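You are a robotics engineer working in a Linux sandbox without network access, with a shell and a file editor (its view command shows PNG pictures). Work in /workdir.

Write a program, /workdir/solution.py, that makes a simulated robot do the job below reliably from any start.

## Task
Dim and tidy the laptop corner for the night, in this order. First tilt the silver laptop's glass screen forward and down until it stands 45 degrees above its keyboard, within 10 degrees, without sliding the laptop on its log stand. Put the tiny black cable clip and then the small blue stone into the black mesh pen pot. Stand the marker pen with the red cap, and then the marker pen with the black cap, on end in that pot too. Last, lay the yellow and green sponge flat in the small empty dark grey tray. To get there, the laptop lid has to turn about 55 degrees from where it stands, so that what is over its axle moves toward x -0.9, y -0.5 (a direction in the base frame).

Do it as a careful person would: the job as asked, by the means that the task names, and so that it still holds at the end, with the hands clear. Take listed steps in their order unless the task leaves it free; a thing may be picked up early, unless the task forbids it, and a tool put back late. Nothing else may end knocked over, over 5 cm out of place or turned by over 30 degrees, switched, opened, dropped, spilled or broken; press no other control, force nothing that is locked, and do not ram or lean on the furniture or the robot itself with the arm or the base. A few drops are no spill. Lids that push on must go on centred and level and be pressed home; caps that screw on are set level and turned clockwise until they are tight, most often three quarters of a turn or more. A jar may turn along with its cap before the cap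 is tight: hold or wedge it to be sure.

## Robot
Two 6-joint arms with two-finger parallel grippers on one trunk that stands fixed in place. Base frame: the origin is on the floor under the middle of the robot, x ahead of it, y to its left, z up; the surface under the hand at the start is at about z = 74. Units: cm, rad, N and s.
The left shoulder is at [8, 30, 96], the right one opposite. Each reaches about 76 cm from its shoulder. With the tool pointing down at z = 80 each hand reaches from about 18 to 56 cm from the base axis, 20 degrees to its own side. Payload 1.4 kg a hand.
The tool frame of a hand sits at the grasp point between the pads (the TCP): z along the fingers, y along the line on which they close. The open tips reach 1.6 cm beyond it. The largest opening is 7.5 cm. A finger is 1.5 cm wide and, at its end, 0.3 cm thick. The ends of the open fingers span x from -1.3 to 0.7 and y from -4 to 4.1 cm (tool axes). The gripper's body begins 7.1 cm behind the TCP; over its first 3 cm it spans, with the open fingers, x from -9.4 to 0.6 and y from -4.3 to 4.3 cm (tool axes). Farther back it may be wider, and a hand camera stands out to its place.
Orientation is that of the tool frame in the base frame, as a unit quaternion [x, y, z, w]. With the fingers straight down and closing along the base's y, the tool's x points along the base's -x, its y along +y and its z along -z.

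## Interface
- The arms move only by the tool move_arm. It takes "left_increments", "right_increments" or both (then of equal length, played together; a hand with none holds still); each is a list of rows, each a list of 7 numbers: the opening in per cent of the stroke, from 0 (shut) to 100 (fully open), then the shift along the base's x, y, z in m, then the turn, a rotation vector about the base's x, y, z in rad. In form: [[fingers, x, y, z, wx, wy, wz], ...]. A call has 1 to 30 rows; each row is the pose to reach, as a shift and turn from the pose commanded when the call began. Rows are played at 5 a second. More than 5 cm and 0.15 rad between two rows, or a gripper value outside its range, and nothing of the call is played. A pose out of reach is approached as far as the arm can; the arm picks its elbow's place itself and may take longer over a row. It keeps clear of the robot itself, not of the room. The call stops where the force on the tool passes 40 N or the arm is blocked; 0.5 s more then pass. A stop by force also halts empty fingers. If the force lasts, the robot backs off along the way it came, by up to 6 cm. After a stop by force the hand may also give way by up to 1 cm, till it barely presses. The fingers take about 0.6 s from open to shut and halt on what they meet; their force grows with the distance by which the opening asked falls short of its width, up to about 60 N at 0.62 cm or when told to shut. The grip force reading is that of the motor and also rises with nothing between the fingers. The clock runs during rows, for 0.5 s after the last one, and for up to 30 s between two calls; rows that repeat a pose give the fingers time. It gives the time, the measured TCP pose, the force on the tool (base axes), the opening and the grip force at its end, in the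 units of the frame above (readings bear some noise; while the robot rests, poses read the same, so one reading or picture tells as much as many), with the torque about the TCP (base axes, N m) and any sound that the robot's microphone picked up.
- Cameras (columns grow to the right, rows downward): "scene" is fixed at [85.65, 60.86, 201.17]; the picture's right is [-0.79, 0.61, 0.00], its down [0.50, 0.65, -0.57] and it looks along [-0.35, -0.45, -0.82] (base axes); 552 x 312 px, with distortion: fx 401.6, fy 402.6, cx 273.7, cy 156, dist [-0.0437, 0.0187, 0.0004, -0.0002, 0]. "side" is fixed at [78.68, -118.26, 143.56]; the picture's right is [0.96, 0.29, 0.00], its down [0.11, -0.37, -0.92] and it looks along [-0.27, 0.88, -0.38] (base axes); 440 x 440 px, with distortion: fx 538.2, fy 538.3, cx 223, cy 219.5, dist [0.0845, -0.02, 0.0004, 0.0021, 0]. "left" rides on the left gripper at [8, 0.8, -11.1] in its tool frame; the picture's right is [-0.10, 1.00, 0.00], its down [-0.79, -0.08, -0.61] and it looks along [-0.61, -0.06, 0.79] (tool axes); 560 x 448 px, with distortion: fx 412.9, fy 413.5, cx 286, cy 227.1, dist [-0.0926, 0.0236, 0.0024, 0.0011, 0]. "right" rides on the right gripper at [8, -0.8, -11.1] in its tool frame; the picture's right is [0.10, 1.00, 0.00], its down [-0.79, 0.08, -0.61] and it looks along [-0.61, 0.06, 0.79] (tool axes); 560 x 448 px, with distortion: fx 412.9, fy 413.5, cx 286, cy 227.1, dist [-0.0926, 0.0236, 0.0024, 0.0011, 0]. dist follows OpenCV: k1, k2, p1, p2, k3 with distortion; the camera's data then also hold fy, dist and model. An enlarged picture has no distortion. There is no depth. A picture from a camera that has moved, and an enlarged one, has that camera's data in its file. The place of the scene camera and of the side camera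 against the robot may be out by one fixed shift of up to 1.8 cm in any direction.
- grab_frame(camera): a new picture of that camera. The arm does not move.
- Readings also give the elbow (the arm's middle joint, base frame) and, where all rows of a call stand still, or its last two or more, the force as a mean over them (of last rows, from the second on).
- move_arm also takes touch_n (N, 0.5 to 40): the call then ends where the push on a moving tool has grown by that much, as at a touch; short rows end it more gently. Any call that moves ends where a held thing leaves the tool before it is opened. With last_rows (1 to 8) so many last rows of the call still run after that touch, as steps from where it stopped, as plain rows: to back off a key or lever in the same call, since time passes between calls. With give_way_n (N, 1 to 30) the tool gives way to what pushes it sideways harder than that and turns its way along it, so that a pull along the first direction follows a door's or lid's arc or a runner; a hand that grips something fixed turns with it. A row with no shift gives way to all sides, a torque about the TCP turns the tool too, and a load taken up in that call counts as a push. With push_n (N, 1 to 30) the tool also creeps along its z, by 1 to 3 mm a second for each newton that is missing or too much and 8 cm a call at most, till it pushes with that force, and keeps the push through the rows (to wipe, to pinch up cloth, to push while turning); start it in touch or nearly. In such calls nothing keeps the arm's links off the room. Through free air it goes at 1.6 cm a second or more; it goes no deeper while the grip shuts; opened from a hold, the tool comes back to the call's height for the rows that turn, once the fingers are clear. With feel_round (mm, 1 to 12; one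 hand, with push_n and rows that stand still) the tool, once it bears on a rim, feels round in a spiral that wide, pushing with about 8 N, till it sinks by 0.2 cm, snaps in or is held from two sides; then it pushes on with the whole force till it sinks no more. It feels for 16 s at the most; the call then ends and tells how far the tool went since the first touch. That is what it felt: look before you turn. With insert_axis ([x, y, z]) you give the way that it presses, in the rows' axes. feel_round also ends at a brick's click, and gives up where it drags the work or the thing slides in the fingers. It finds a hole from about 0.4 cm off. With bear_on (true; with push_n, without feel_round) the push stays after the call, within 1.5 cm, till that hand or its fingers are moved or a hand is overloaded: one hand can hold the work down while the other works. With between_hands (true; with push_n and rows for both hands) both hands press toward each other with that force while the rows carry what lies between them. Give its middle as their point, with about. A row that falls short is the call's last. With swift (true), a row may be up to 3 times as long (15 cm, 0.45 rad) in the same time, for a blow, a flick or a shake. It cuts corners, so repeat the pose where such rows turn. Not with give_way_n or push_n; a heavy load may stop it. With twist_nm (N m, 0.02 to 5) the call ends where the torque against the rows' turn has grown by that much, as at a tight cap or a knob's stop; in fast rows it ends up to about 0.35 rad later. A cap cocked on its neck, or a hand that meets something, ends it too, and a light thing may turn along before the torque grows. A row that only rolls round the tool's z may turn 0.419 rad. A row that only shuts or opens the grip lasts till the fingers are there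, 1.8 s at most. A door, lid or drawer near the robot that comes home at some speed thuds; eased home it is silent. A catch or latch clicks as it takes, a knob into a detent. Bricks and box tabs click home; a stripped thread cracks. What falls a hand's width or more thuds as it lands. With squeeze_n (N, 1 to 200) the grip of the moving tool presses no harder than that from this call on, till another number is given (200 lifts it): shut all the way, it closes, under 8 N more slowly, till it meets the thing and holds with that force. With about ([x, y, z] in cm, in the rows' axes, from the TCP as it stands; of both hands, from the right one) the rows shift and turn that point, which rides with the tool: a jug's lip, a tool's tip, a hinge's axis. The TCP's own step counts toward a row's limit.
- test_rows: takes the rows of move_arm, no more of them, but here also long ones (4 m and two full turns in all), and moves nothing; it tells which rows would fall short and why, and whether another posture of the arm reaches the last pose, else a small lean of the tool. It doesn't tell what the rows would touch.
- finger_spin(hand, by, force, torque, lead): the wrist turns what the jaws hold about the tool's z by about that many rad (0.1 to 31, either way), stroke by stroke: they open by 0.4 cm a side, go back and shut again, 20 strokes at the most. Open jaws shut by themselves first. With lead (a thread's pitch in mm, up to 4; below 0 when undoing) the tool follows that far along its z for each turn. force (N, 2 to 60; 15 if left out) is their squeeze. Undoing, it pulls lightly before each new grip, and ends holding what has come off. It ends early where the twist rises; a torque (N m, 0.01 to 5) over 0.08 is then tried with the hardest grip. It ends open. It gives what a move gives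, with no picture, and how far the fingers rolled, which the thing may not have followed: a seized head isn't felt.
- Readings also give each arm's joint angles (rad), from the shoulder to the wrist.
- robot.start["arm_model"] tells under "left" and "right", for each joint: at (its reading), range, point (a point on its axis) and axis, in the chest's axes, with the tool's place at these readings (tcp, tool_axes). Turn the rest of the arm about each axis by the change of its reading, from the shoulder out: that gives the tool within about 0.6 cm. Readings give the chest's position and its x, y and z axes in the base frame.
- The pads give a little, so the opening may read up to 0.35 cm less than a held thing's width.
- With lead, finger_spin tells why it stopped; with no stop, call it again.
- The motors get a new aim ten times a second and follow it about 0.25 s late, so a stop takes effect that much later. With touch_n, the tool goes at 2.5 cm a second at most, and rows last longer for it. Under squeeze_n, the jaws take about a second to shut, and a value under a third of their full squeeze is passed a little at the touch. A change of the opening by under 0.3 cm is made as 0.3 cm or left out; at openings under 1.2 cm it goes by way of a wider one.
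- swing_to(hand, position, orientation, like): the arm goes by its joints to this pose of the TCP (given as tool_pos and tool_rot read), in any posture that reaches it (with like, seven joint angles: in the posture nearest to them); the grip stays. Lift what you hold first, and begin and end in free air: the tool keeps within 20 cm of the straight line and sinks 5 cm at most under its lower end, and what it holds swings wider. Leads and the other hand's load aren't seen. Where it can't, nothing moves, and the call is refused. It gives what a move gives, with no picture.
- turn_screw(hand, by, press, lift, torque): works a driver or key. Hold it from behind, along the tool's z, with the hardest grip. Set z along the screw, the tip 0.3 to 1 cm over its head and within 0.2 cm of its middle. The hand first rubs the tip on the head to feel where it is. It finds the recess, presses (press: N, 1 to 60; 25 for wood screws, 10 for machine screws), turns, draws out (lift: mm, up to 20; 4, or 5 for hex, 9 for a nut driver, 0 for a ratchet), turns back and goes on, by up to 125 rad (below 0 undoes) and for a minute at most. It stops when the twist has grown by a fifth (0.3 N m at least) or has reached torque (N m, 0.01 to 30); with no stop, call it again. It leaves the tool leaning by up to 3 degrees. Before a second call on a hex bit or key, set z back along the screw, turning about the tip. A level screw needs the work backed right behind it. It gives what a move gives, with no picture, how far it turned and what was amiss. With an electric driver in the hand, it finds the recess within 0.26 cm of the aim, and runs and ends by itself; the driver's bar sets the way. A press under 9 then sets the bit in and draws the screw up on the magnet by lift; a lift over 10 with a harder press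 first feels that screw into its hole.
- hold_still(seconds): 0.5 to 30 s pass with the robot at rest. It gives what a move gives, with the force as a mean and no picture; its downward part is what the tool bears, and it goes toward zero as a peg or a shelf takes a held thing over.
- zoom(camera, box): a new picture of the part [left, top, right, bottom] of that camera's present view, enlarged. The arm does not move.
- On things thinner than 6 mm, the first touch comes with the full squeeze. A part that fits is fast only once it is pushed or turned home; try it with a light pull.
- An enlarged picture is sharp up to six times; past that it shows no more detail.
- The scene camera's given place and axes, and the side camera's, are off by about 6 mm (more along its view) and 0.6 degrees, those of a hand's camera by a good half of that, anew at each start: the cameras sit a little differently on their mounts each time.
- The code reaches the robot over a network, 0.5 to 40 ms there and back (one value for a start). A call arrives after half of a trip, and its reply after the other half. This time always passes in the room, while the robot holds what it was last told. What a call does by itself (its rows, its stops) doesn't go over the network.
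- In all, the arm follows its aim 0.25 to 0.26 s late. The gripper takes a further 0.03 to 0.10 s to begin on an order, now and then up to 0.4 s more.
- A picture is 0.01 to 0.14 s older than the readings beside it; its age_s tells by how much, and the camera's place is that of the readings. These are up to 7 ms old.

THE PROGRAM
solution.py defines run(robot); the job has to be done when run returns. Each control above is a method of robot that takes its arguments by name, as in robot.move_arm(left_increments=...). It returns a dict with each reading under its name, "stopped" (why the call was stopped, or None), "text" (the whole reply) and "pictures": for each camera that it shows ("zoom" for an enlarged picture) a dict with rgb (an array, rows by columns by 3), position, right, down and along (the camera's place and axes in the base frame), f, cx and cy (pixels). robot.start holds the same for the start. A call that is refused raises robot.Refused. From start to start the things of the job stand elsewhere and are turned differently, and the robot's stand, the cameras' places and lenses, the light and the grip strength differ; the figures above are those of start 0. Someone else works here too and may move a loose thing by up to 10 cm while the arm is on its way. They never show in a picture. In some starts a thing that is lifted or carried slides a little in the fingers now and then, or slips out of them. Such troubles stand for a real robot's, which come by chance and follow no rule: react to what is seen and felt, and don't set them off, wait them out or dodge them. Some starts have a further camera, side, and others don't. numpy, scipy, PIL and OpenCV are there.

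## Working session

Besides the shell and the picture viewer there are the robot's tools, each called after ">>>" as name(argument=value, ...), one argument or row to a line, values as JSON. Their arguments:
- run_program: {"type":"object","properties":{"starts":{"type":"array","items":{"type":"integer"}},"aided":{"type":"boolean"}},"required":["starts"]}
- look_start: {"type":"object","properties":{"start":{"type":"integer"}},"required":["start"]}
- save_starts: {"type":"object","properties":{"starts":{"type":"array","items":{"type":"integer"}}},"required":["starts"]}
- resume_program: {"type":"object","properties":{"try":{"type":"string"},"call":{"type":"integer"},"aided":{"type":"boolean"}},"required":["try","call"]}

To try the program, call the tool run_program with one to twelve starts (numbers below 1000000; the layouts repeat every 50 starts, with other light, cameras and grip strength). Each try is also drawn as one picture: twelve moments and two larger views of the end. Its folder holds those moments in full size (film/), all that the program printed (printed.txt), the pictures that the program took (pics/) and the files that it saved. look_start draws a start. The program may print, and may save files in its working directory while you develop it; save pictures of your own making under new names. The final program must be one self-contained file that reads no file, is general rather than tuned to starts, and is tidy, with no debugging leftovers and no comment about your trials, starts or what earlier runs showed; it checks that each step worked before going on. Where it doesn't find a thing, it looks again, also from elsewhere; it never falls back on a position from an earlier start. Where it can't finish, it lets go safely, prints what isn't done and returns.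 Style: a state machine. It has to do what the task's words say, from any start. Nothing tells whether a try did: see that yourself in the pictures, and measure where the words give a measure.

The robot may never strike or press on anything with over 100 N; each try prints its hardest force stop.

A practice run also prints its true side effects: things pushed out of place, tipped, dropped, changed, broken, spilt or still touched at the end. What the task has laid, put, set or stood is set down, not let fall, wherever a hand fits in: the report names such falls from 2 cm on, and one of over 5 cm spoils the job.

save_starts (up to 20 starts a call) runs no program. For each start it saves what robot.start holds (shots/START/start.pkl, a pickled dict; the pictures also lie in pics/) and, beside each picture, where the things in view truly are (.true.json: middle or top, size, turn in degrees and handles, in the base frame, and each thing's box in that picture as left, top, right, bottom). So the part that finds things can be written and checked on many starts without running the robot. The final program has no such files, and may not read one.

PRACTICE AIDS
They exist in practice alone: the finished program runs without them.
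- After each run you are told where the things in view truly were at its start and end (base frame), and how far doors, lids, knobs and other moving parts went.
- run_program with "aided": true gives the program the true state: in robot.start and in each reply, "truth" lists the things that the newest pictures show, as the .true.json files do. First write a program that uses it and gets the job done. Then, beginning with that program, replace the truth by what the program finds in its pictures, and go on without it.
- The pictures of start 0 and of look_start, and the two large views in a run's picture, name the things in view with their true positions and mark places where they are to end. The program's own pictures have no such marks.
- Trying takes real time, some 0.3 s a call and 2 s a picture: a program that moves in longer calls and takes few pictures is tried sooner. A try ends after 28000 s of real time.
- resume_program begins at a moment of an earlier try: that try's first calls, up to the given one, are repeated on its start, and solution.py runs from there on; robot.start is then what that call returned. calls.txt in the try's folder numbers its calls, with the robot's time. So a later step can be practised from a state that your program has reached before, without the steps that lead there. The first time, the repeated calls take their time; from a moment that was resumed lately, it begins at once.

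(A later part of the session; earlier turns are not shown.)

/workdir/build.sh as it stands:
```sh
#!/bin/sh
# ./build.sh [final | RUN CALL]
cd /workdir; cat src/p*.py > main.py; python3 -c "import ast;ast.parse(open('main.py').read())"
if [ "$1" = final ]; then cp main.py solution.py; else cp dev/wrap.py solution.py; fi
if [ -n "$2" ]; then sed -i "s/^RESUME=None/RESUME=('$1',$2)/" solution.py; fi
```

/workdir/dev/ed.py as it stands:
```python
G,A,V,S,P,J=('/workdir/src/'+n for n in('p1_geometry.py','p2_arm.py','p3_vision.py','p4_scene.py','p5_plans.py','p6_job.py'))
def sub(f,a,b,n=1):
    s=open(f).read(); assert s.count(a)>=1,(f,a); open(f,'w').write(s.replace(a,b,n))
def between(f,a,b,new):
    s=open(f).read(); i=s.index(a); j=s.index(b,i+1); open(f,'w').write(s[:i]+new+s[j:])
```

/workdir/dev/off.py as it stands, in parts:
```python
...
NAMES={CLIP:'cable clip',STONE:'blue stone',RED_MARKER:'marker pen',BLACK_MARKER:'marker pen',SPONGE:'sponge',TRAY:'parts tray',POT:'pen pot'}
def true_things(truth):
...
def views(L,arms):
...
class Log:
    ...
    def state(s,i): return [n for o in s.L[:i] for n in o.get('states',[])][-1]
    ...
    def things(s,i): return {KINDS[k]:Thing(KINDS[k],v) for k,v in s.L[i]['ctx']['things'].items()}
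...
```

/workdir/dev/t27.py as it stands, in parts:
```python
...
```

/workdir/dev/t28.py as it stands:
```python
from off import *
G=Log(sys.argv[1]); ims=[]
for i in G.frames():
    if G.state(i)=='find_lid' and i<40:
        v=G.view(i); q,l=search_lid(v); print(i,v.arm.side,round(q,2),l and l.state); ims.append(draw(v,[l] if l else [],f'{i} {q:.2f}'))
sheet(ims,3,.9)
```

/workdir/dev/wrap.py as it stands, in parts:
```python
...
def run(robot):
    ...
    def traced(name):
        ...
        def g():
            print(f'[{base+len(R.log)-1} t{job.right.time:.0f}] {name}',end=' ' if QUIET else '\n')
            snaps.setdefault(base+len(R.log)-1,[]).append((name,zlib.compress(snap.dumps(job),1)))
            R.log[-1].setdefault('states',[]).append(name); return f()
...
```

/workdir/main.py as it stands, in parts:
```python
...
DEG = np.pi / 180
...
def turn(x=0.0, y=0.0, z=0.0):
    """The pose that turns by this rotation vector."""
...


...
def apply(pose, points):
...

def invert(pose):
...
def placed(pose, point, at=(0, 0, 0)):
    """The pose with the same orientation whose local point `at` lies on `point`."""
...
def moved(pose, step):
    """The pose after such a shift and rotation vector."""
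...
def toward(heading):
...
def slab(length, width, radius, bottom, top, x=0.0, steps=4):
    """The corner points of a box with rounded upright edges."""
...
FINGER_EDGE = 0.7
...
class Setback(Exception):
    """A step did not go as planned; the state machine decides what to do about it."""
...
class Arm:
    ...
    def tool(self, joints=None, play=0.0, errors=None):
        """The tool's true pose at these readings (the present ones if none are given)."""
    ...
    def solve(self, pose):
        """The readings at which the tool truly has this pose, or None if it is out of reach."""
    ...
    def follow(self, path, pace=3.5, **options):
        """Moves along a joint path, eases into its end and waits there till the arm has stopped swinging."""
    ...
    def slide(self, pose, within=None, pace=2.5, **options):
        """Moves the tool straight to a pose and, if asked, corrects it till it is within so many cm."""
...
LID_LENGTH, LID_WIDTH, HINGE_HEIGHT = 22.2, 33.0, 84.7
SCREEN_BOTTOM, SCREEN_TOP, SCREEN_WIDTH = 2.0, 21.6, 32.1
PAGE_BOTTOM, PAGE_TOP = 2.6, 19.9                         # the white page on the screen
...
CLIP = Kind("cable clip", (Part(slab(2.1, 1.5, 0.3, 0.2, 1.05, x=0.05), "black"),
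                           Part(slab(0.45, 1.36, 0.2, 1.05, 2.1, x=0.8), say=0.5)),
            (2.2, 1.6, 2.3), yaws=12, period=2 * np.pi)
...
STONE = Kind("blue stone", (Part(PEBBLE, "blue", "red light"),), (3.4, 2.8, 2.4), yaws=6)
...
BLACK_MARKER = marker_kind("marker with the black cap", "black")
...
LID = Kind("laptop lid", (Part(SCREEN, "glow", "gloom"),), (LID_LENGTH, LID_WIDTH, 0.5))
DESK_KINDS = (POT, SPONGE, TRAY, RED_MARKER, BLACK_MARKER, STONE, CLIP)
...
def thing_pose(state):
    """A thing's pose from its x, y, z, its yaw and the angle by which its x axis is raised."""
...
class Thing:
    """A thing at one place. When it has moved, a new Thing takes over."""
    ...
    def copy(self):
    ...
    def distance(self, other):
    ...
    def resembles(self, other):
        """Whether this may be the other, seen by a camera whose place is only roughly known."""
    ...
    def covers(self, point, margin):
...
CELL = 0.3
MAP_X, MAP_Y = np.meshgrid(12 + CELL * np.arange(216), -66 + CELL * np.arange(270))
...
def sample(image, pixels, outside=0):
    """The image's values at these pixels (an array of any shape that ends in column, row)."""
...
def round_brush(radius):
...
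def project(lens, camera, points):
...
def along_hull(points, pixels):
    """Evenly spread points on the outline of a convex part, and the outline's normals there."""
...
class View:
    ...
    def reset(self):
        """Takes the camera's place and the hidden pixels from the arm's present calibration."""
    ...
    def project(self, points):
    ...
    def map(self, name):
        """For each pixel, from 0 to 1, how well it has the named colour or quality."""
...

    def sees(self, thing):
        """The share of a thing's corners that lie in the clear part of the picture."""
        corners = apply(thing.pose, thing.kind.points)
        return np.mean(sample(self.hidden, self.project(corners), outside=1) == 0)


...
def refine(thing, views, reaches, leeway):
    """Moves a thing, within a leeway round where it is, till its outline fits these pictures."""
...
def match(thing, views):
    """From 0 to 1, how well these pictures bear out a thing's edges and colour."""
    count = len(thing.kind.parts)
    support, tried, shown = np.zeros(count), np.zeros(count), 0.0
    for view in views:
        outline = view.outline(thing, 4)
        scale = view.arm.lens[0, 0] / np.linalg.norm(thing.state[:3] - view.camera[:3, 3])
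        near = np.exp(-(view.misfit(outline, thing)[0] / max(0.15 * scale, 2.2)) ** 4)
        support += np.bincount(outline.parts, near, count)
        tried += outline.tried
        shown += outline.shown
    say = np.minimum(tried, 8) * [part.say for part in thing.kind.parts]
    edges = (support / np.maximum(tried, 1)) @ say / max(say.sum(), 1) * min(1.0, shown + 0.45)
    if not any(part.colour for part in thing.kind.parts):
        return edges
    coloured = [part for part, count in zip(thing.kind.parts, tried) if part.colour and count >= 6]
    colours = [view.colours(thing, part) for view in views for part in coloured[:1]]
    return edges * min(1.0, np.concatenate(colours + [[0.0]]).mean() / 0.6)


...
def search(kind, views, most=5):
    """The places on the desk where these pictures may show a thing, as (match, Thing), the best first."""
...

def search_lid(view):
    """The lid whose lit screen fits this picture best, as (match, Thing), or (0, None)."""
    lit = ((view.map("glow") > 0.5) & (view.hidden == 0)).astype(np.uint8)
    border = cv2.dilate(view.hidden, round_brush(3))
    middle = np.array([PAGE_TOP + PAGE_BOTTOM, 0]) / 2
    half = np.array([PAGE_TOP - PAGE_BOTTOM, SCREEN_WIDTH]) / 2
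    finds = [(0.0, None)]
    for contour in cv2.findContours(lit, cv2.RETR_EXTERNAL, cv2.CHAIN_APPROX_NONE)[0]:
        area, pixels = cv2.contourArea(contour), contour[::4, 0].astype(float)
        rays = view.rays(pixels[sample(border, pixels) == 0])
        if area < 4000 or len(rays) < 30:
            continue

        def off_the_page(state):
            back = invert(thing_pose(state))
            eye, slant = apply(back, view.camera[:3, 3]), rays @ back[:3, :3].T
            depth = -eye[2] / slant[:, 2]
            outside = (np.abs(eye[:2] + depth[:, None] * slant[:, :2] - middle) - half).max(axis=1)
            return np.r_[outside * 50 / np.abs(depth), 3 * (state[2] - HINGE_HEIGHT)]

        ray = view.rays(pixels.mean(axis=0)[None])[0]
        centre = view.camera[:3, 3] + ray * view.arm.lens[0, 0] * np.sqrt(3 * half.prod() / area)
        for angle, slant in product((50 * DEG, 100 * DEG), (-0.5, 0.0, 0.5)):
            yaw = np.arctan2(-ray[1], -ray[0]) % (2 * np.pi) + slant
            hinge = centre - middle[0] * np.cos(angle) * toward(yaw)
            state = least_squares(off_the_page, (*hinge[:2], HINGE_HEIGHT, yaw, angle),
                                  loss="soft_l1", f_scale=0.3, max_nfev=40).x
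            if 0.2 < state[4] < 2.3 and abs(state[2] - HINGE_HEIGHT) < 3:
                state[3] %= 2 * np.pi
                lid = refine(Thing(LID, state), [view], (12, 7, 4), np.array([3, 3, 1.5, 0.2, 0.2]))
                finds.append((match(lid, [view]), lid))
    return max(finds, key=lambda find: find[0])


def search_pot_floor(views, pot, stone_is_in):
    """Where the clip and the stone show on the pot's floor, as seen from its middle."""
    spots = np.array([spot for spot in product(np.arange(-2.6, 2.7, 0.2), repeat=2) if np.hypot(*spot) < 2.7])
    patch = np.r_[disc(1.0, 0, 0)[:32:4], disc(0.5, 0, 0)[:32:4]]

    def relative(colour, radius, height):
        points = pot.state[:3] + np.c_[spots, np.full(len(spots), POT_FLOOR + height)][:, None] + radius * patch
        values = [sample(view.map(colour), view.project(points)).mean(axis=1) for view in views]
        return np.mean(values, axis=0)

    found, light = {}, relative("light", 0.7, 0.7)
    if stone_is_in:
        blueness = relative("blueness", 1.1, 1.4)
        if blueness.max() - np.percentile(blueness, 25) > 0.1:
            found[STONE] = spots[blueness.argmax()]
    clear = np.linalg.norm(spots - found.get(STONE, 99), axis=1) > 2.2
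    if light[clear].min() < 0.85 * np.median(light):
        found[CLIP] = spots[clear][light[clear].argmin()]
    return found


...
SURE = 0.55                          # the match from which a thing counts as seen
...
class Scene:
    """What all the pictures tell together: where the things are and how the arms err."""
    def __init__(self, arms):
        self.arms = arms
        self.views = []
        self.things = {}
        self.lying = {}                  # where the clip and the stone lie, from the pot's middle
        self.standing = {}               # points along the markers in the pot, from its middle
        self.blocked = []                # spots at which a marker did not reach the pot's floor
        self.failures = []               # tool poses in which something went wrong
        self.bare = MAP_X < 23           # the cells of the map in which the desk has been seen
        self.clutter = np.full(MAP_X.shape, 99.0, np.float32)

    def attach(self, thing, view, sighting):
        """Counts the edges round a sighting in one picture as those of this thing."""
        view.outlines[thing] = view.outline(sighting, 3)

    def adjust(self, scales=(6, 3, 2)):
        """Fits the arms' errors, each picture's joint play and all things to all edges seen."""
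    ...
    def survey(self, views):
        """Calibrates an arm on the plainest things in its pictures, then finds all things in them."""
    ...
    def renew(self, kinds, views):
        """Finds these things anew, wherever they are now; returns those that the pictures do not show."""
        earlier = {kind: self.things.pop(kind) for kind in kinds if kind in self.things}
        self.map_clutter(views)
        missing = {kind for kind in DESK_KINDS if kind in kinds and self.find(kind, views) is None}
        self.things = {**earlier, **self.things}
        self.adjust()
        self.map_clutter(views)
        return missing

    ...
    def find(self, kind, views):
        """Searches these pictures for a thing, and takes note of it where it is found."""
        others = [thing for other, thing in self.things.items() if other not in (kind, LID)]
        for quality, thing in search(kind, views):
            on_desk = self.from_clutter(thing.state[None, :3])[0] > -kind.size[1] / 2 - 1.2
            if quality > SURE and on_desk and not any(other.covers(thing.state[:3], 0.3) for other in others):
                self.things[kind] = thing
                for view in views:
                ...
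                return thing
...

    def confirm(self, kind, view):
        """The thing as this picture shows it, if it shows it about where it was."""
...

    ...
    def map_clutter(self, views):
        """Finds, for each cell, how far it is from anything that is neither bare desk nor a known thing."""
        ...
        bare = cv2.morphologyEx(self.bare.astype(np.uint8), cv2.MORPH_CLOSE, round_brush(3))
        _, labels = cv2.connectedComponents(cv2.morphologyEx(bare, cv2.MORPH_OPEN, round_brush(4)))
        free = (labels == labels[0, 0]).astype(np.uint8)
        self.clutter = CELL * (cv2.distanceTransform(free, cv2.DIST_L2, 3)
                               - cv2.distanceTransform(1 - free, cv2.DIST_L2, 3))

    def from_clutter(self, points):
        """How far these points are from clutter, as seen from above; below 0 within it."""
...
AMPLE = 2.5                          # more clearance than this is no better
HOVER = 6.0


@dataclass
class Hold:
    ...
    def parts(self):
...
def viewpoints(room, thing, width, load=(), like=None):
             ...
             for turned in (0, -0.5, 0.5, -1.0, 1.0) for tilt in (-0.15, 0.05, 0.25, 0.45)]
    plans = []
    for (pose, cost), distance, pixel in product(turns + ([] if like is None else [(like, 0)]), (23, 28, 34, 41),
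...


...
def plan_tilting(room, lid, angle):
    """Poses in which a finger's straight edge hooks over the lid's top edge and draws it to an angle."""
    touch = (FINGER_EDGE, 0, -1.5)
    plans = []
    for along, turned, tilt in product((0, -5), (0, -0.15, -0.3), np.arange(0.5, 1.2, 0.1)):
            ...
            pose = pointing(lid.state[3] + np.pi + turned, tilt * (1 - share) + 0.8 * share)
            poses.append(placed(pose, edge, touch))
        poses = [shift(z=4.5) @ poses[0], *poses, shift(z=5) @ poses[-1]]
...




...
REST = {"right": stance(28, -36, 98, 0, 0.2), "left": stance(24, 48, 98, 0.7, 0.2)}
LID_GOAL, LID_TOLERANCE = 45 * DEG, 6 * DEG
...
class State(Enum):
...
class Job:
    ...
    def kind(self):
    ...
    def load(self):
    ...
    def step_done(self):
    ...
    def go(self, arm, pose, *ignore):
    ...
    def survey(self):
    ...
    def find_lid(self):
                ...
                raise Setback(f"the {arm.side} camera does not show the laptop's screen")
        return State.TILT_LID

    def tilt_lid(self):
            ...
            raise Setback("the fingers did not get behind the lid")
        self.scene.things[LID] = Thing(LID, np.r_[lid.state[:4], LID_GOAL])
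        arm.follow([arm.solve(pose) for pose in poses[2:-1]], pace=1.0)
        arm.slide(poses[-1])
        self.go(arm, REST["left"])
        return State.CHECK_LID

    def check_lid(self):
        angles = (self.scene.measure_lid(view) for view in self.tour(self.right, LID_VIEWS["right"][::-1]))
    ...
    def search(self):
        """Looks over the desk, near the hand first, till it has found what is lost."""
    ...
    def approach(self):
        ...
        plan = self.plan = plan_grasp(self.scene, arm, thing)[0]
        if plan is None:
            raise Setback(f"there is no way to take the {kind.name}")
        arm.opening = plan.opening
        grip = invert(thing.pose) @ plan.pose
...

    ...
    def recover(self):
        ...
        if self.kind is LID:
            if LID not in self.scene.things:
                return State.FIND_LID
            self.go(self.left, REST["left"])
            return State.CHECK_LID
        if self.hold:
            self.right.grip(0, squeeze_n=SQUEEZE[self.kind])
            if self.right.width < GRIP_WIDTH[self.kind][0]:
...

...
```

```bash
cd /workdir/dev; cat > t29.py <<'E'
from off import *
G=Log(sys.argv[1]); T=true_things(G.L[0]['r']['truth']); print(T[LID].state)
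for i in map(int,sys.argv[2:]):
    view=G.view(i)
    lit = ((view.map("glow") > 0.5) & (view.hidden == 0)).astype(np.uint8)
    border = cv2.dilate(view.hidden, round_brush(3))
    middle = np.array([PAGE_TOP + PAGE_BOTTOM, 0]) / 2
    half = np.array([PAGE_TOP - PAGE_BOTTOM, SCREEN_WIDTH]) / 2
    print(i,view.rgb.reshape(-1,3).max(0),lit.sum())
    for contour in cv2.findContours(lit, cv2.RETR_EXTERNAL, cv2.CHAIN_APPROX_NONE)[0]:
        area, pixels = cv2.contourArea(contour), contour[::4, 0].astype(float)
        rays = view.rays(pixels[sample(border, pixels) == 0])
        if area>500: print(' area',area,len(rays))
    p=view.project(apply(T[LID].pose,[(11,0,0),(5,5,0),(15,-5,0)])); print(p,sample(view.rgb,p))
E
python3 t29.py 016_start12 24 26 28; python3 t28.py 016_start12
```

```text
[62.3  27.   84.7   3.67  1.75]
24 [252 251 251] 39879
 area 2787.0 82
 area 568.0 39
 area 35566.5 192
[[262.   178.36]
 [217.43 130.68]
 [306.41 211.1 ]] [[241 241 242]
 [245 244 246]
 [174 178 210]]
26 [255 255 255] 31154
 area 30415.5 171
[[193.8  160.64]
 [149.92 117.69]
 [235.67 187.96]] [[254 254 255]
 [254 253 254]
 [ 90 104 170]]
28 [249 248 250] 42602
 area 41797.0 215
[[248.37 141.12]
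 [195.72  88.37]
 [296.55 173.76]] [[239 240 242]
 [243 242 245]
 [243 242 244]]
20 right 0.86 [60.9  23.47 85.92  3.58  1.81]
22 right 0.75 [61.54 24.13 85.63  3.58  1.83]
24 left 0.0 None
26 left 0.0 None
28 left 0.0 None
```

```bash
cd /workdir/dev; cat >> t29.py <<'E'
    for contour in cv2.findContours(lit, cv2.RETR_EXTERNAL, cv2.CHAIN_APPROX_NONE)[0]:
        area, pixels = cv2.contourArea(contour), contour[::4, 0].astype(float)
        rays = view.rays(pixels[sample(border, pixels) == 0])
        if area<4000: continue
        def off_the_page(state):
            back = invert(thing_pose(state))
            eye, slant = apply(back, view.camera[:3, 3]), rays @ back[:3, :3].T
            depth = -eye[2] / slant[:, 2]
            outside = (np.abs(eye[:2] + depth[:, None] * slant[:, :2] - middle) - half).max(axis=1)
            return np.r_[outside * 50 / np.abs(depth), 3 * (state[2] - HINGE_HEIGHT)]
        ray = view.rays(pixels.mean(axis=0)[None])[0]
        centre = view.camera[:3, 3] + ray * view.arm.lens[0, 0] * np.sqrt(3 * half.prod() / area)
        for angle, slant in product((50 * DEG, 100 * DEG), (-0.5, 0.0, 0.5)):
            yaw = np.arctan2(-ray[1], -ray[0]) % (2 * np.pi) + slant
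            hinge = centre - middle[0] * np.cos(angle) * toward(yaw)
            r = least_squares(off_the_page, (*hinge[:2], HINGE_HEIGHT, yaw, angle), loss="soft_l1", f_scale=0.3, max_nfev=40)
            print('  ',r.x,r.cost)
E
python3 t29.py 016_start12 24 26 | tail -22; cat t20.py | head -30
```

```text
 [306.41 211.1 ]] [[241 241 242]
 [245 244 246]
 [174 178 210]]
   [64.36 25.5  77.91  3.56  1.82] 14.716961401401402
   [64.36 25.5  77.91  3.56  8.1 ] 14.71696140063876
   [64.36 25.5  77.91  3.56  1.82] 14.716961401472698
   [64.36 25.5  77.91  3.56  1.82] 14.716961402096048
   [64.36 25.5  77.91  3.56  8.1 ] 14.716961400718022
   [64.36 25.5  77.91  3.56  1.82] 14.71696140060119
26 [255 255 255] 31154
 area 30415.5 171
[[193.8  160.64]
 [149.92 117.69]
 [235.67 187.96]] [[254 254 255]
 [254 253 254]
 [ 90 104 170]]
   [63.36 30.81 78.27  3.34  1.9 ] 11.861507151450942
   [63.36 30.81 78.27  3.34  1.9 ] 11.861507163480313
   [63.36 30.81 78.27  3.34  1.9 ] 11.861507165230616
   [63.36 30.81 78.27  3.34  1.9 ] 11.86150718830615
   [63.36 30.81 78.27  3.34 27.03] 11.861507177090854
   [63.36 30.81 78.27  3.34  1.9 ] 11.861507151552438
from off import *
for d in sys.argv[1:]:
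  G=Log(d)
  for i in G.frames():
    h=G.hold(i)
    if not h or h.kind in (CLIP,STONE): continue
    v=G.view(i); T=G.truth(i); c=apply(v.arm.tool()@h.pose,(0,0,h.kind.size[2]/2)); P=[t for t in T if t['name']=='pen pot' and 'centre' in t]
    if P: off=np.r_[G.things(i)[POT].state[:2]-P[0]['centre'][:2],0]
    m=[t for t in T if t['name']==NAMES[h.kind] and 'centre' in t]
    if m:
        t=min(m,key=lambda t:np.linalg.norm(t['centre']-c)); ax=(v.arm.tool()@h.pose)[:3,0]
        print(d,i,G.state(i),'model-true',c-off-t['centre'],'tilt',t.get('tilt'),round(np.degrees(np.arcsin(abs(ax[2]))),1),t.get('foot_top_z'),'tool tilt',round(np.arccos(-v.arm.tool()[2,2]),2))
```

```bash
cd /workdir; cat > /tmp/e.py <<'E'
from ed import *
between(S,'        _, labels = cv2.connectedComponents(cv2.morphologyEx(bare','        self.clutter = CELL','''        _, labels = cv2.connectedComponents(cv2.morphologyEx(bare, cv2.MORPH_OPEN, round_brush(4)))
        desk = labels == np.bincount(labels.ravel(), labels.ravel() > 0).argmax()
        front = MAP_X[0, np.argmax(desk.sum(axis=0) > 20 / CELL)]
        free = (desk | (MAP_X < front + 1)).astype(np.uint8)
''')
sub(S,'self.bare = MAP_X < 23           # the cells','self.bare = np.zeros(MAP_X.shape, bool)       # the cells')
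between(S,'        for quality, thing in search(kind, views):\n            on_desk','                self.things[kind] = thing','''        for quality, thing in search(kind, views):
            if quality > SURE and self.lies_free(thing) and not any(other.covers(thing.state[:3], 0.3) for other in others):
''')
sub(S,'    def confirm(self','''    def lies_free(self, thing):
        """Whether there is bare desk round a thing, as there is not round a key or a knot that looks like it."""
        length, width, _ = thing.kind.size
        around = np.vstack([slab(length + 2 * gap, width + 2 * gap, width / 2 + gap, 0, 0, steps=7) for gap in (1.2, 2.2)])
        return np.mean(self.from_clutter(apply(thing.pose, around)) > 0) > 0.4

    def confirm(self''')
between(V,'def search_lid(view):','def search_pot_floor','''def search_lid(view):
    """The lid whose lit screen fits this picture best, and how well. The camera is turned to agree with it."""
    lit = ((view.map("glow") > 0.5) & (view.hidden == 0)).astype(np.uint8)
    border = cv2.dilate(view.hidden, round_brush(3))
    middle = np.array([PAGE_TOP + PAGE_BOTTOM, 0]) / 2
    half = np.array([PAGE_TOP - PAGE_BOTTOM, SCREEN_WIDTH]) / 2
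    camera, finds = view.camera, [(0.0, None, view.camera)]

    def off_the_page(values, rays):
        back = invert(thing_pose(values))
        eye, slant = apply(back, camera[:3, 3]), rays @ (back @ turn(*values[5:]))[:3, :3].T
        depth = -eye[2] / slant[:, 2]
        beyond = (np.abs(eye[:2] + depth[:, None] * slant[:, :2] - middle) - half).max(axis=1)
        return np.r_[beyond * 50 / np.abs(depth), 3 * (values[2] - HINGE_HEIGHT), 4 * values[5:]]

    for contour in cv2.findContours(lit, cv2.RETR_EXTERNAL, cv2.CHAIN_APPROX_NONE)[0]:
        view.camera, area, pixels = camera, cv2.contourArea(contour), contour[::4, 0].astype(float)
        rays, ray = view.rays(pixels[sample(border, pixels) == 0]), view.rays(pixels.mean(axis=0)[None])[0]
        if area < 4000 or len(rays) < 30:
            continue
        centre = camera[:3, 3] + ray * view.arm.lens[0, 0] * np.sqrt(3 * half.prod() / area)
        for angle, slant in product((50 * DEG, 100 * DEG), (-0.5, 0.0, 0.5)):
            yaw = np.arctan2(-ray[1], -ray[0]) + slant
            hinge = centre - middle[0] * np.cos(angle) * toward(yaw)
            values = least_squares(off_the_page, (*hinge[:2], HINGE_HEIGHT, yaw, angle, 0, 0), args=(rays,),
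                                   loss="soft_l1", f_scale=0.3, max_nfev=40).x
            values[3:5] %= 2 * np.pi
            if 0.2 < values[4] < 2.3 and np.linalg.norm(values[5:]) < 0.25:
                view.camera = moved(camera, np.r_[0, 0, 0, values[5:], 0])
                lid = refine(Thing(LID, values[:5]), [view], (12, 7, 4), np.array([3, 3, 1.5, 0.2, 0.2]))
                finds.append((match(lid, [view]), lid, view.camera))
    quality, lid, view.camera = max(finds, key=lambda find: find[0])
    return quality, lid


''')
sub(S,'''view, sighting)
        self.adjust((100''','''view, sighting)
        view.reset()
        self.adjust((100''')
E
PYTHONPATH=dev python3 /tmp/e.py; ./build.sh; cd dev; python3 t28.py 016_start12;  python3 t28.py 016_start4; python3 t27.py 016_start12
```

```text
20 right 0.99 [63.07 24.75 85.47  3.64  1.74]
22 right 1.0 [63.13 25.06 84.85  3.62  1.75]
24 left 0.94 [62.82 25.82 85.13  3.64  1.72]
26 left 0.98 [63.56 28.01 85.46  3.63  1.71]
28 left 1.0 [63.22 27.6  84.86  3.65  1.74]
20 right 0.97 [56.45 26.55 85.48  3.68  1.73]
22 right 0.99 [56.44 26.8  85.23  3.69  1.73]
24 left 0.88 [56.24 25.84 85.11  3.64  1.73]
26 left 0.97 [57.74 27.56 85.39  3.64  1.72]
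pen pot [-0.34  0.19 -0.    1.48] [(0.5, array([41.4,  9. ]), 4.3), (0.41, array([ 57.12, -26.15]), 8.5), (0.32, array([68.27,  7.91]), 1.5)]
sponge [-0.21 -0.02  0.01  0.01] [(0.98, array([ 36.49, -23.32]), 24.2), (0.41, array([ 64. , -65.1]), -0.9), (0.0, array([66.32, 13.94]), -4.2)]
tray [-0.2   0.14 -0.    0.03] [(0.97, array([ 59.62, -26.26]), 6.2), (0.31, array([ 58.29, -45.18]), -2.8), (0.3, array([ 47.72, -54.67]), -3.7)]
marker with the red cap [-0.27 -0.   -0.01 -0.02] [(0.82, array([ 47.75, -32.39]), 10.9), (0.41, array([ 46.29, -23.89]), 18.8), (0.29, array([ 48.94, -32.05]), 10.7)]
marker with the black cap [-0.19  0.01 -0.    6.27] [(0.82, array([ 58.81, -15.68]), 8.2), (0.58, array([ 50.2, -15.7]), 16.4), (0.18, array([ 49.48, -11.69]), 17.2)]
blue stone [-0.24  0.1   0.    0.07] [(0.96, array([ 45.14, -14.9 ]), 21.6), (0.36, array([ 55.05, -16.09]), 11.6), (0.16, array([ 49.91, -52.87]), -1.9)]
cable clip [-0.2   0.02 -0.    6.35] [(0.96, array([ 41.8 , -31.98]), 14.6), (0.62, array([ 44.66, -15.01]), 22.0), (0.6, array([ 53.12, -15.99]), 13.5)]
[ 0.03 -0.54  0.35  0.64 -0.41 -1.6   0.   -0.08  0.19  0.33  0.48  0.   -0.   -0.    0.28 -0.44 -1.   -0.05  0.25 -0.67 -0.63] 0.1 [array([130., 130., 122.]), array([114., 113., 103.]), array([129., 129., 120.]), array([120., 121., 114.]), array([136., 136., 126.]), array([112., 111., 102.]), array([120., 120., 112.]), array([143., 144., 136.])]
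```

View /workdir/view/a.png

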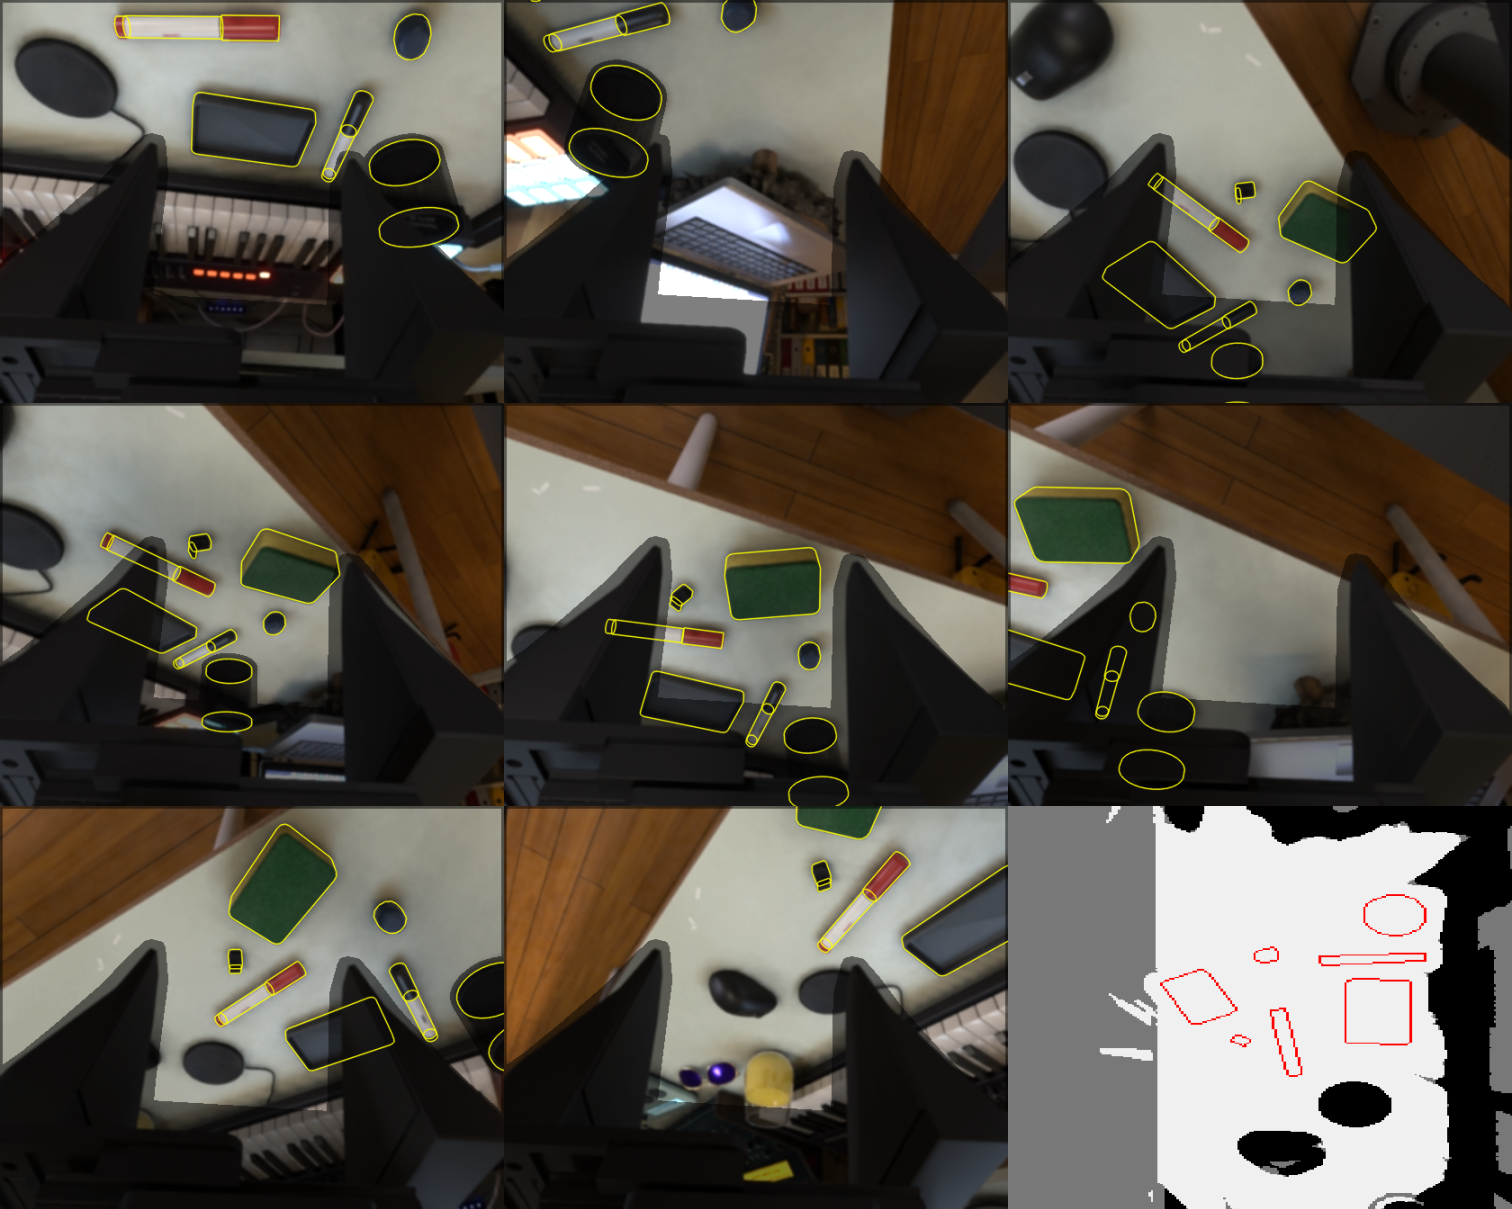

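```bash
cd /workdir; cat > /tmp/e.py <<'E'
from ed import *
sub(V,'''    def sees(self, thing):''','''    def spill(self, thing):
        """How well points just outside a thing, where they are in view, have its colour."""
        points = apply(thing.pose, thing.kind.points)
        edge, normals = along_hull(points, self.project(points))
        scale = self.arm.lens[0, 0] / np.linalg.norm(thing.state[:3] - self.camera[:3, 3])
        around = self.project(edge) + 0.7 * scale * normals
        return sample(self.map(thing.kind.parts[0].colour), around)[sample(self.hidden, around, outside=1) == 0]

    def sees(self, thing):''')
sub(V,'''    return edges * min(1.0, np.concatenate(colours + [[0.0]]).mean() / 0.6)
''','''    if thing.kind in (CLIP, STONE):
        edges *= 1 - np.clip(2.5 * np.concatenate([view.spill(thing) for view in views] + [[0.0]]).mean() - 0.1, 0, 1)
    return edges * min(1.0, np.concatenate(colours + [[0.0]]).mean() / 0.6)
''')
between(S,'        earlier = {kind: self.things.pop','        self.things = {**earlier','''        sought = [kind for kind in DESK_KINDS if kind in kinds or kind is BLACK_MARKER and CLIP in kinds]
        earlier = {kind: self.things.pop(kind) for kind in sought if kind in self.things}
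        self.map_clutter(views)
        missing = {kind for kind in sought if self.find(kind, views) is None} & kinds
''')
sub(S,'''returns those that the pictures do not show."""''','''returns those that the pictures do not show.
        The black marker is found before the clip, which its cap resembles."""''')
sub(P,'''    touch = (FINGER_EDGE, 0, -1.5)
    plans = []''','''    plans = []''')
sub(P,'placed(pose, edge, touch)','placed(pose, edge, HOOK)')
sub(P,'HOVER = 6.0\n','HOVER = 6.0\nHOOK = (FINGER_EDGE, 0, -1.5)        # the point of the fingers that draws the lid\n')
between(J,'        self.scene.things[LID] = Thing(LID, np.r_[lid.state[:4], LID_GOAL])','        arm.slide(poses[-1])','''        try:
            arm.follow([arm.solve(pose) for pose in poses[2:-1]], pace=1.0)
        finally:
            edge = apply(arm.tool(), HOOK) - lid.state[:3]
            self.scene.things[LID] = Thing(LID, np.r_[lid.state[:4], np.arctan2(edge[2], edge @ toward(lid.state[3]))])
''')
sub(J,'''            return State.TILT_LID
        return self.step_done()''','''            raise Setback("the lid is not yet far enough down")
        return self.step_done()''')
between(J,'            if LID not in self.scene.things:\n                return State.FIND_LID','        if self.hold:\n            self.right.grip','''            if LID not in self.scene.things or self.scene.things[LID].state[4] > 80 * DEG:
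                return State.FIND_LID
            self.go(self.left, REST["left"])
            return State.TILT_LID if self.scene.things[LID].state[4] > LID_GOAL + LID_TOLERANCE else State.CHECK_LID
''')
sub(J,'''        if plan is None:
            raise Setback(f"there is no way to take''','''        if plan is None:
            self.lost.add(kind)
            raise Setback(f"there is no way to take''')
sub('/workdir/dev/wrap.py',"            print(f'[{base","            if name==STOP: job.todo=[]; return State.DONE\n            print(f'[{base")
sub('/workdir/dev/wrap.py',"RESUME=None\n","RESUME=None\nSTOP=None\n")
E
PYTHONPATH=dev python3 /tmp/e.py; ./build.sh; cd dev; cat > t30.py <<'E'
# offline survey of many runs: per kind the error, the match of the true thing and of the best false candidate
from off import *
import main
for d in sys.argv[1:]:
    L,arms=load(d); T=true_things(L[0]['r']['truth']); S=Scene(list(arms.values())); g=views(L,arms); V=[next(g) for _ in range(8)]
    rec={}; s0=main.search
    def s(kind,vs,most=5):
        r=s0(kind,vs,most)
        if len(vs)>1: rec[kind]=[(q,t.copy(),S.lies_free(t)) for q,t in r]
        return r
    main.search=s; S.survey(V); main.search=s0
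    out=[]
    for K in DESK_KINDS:
        if K not in T: out.append('   notruth      '); continue
        e=S.things[K].distance(T[K]) if K in S.things else 99
        good=[q for q,t,f in rec[K] if t.distance(T[K])<2]; bad=[q for q,t,f in rec[K] if t.distance(T[K])>=2 and f]
        out.append(f"{NAMES[K].split()[-1][:4]} {e:.1f} {max(good,default=0):.2f}/{max(bad,default=0):.2f}"+('!' if e>.8 else ' '))
    print(d[4:].ljust(9),' '.join(out),flush=True)
E
python3 t30.py 012_start3 012_start12 012_start27 013_start1 015_start0 016_start4 016_start12
```

```text
start3    pot 0.4 0.85/0.40  spon 0.3 1.00/0.00  tray 0.2 0.89/0.51  pen 0.2 0.91/0.30  pen 0.6 0.88/0.39  ston 0.4 0.61/0.17  clip 0.3 0.92/0.37 
start12   pot 0.5 0.92/0.52  spon 0.2 0.98/0.48  tray 0.2 0.93/0.31  pen 0.3 0.81/0.42  pen 0.2 0.79/0.56  ston 0.2 0.94/0.37  clip 0.2 0.96/0.57 
start27   pot 0.2 0.78/0.48  spon 0.1 0.98/0.43  tray 0.3 0.97/0.28  pen 0.2 0.83/0.23  pen 0.2 0.79/0.46  ston 0.2 0.84/0.11  clip 0.2 0.91/0.40 
start1    pot 0.2 0.86/0.35  spon 0.1 0.97/0.04  tray 0.3 0.93/0.50  pen 0.3 0.89/0.34  pen 0.2 0.83/0.50  ston 0.2 0.87/0.18  clip 0.3 0.88/0.40 
start0    pot 0.1 0.88/0.33  spon 0.1 0.99/0.36  tray 0.1 0.90/0.27  pen 0.1 0.79/0.31  pen 0.3 0.82/0.46  ston 0.1 0.96/0.24  clip 0.2 0.91/0.35 
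start4    pot 0.4 0.87/0.30  spon 0.3 0.92/0.48  tray 0.4 0.81/0.36  pen 0.3 0.89/0.46  pen 0.3 0.80/0.42  ston 0.3 0.89/0.16  clip 0.3 0.93/0.26 
start12   pot 0.4 0.91/0.52  spon 0.2 0.98/0.46  tray 0.2 0.95/0.36  pen 0.3 0.82/0.41  pen 0.2 0.80/0.57  ston 0.3 0.96/0.35  clip 0.2 0.96/0.43 
```

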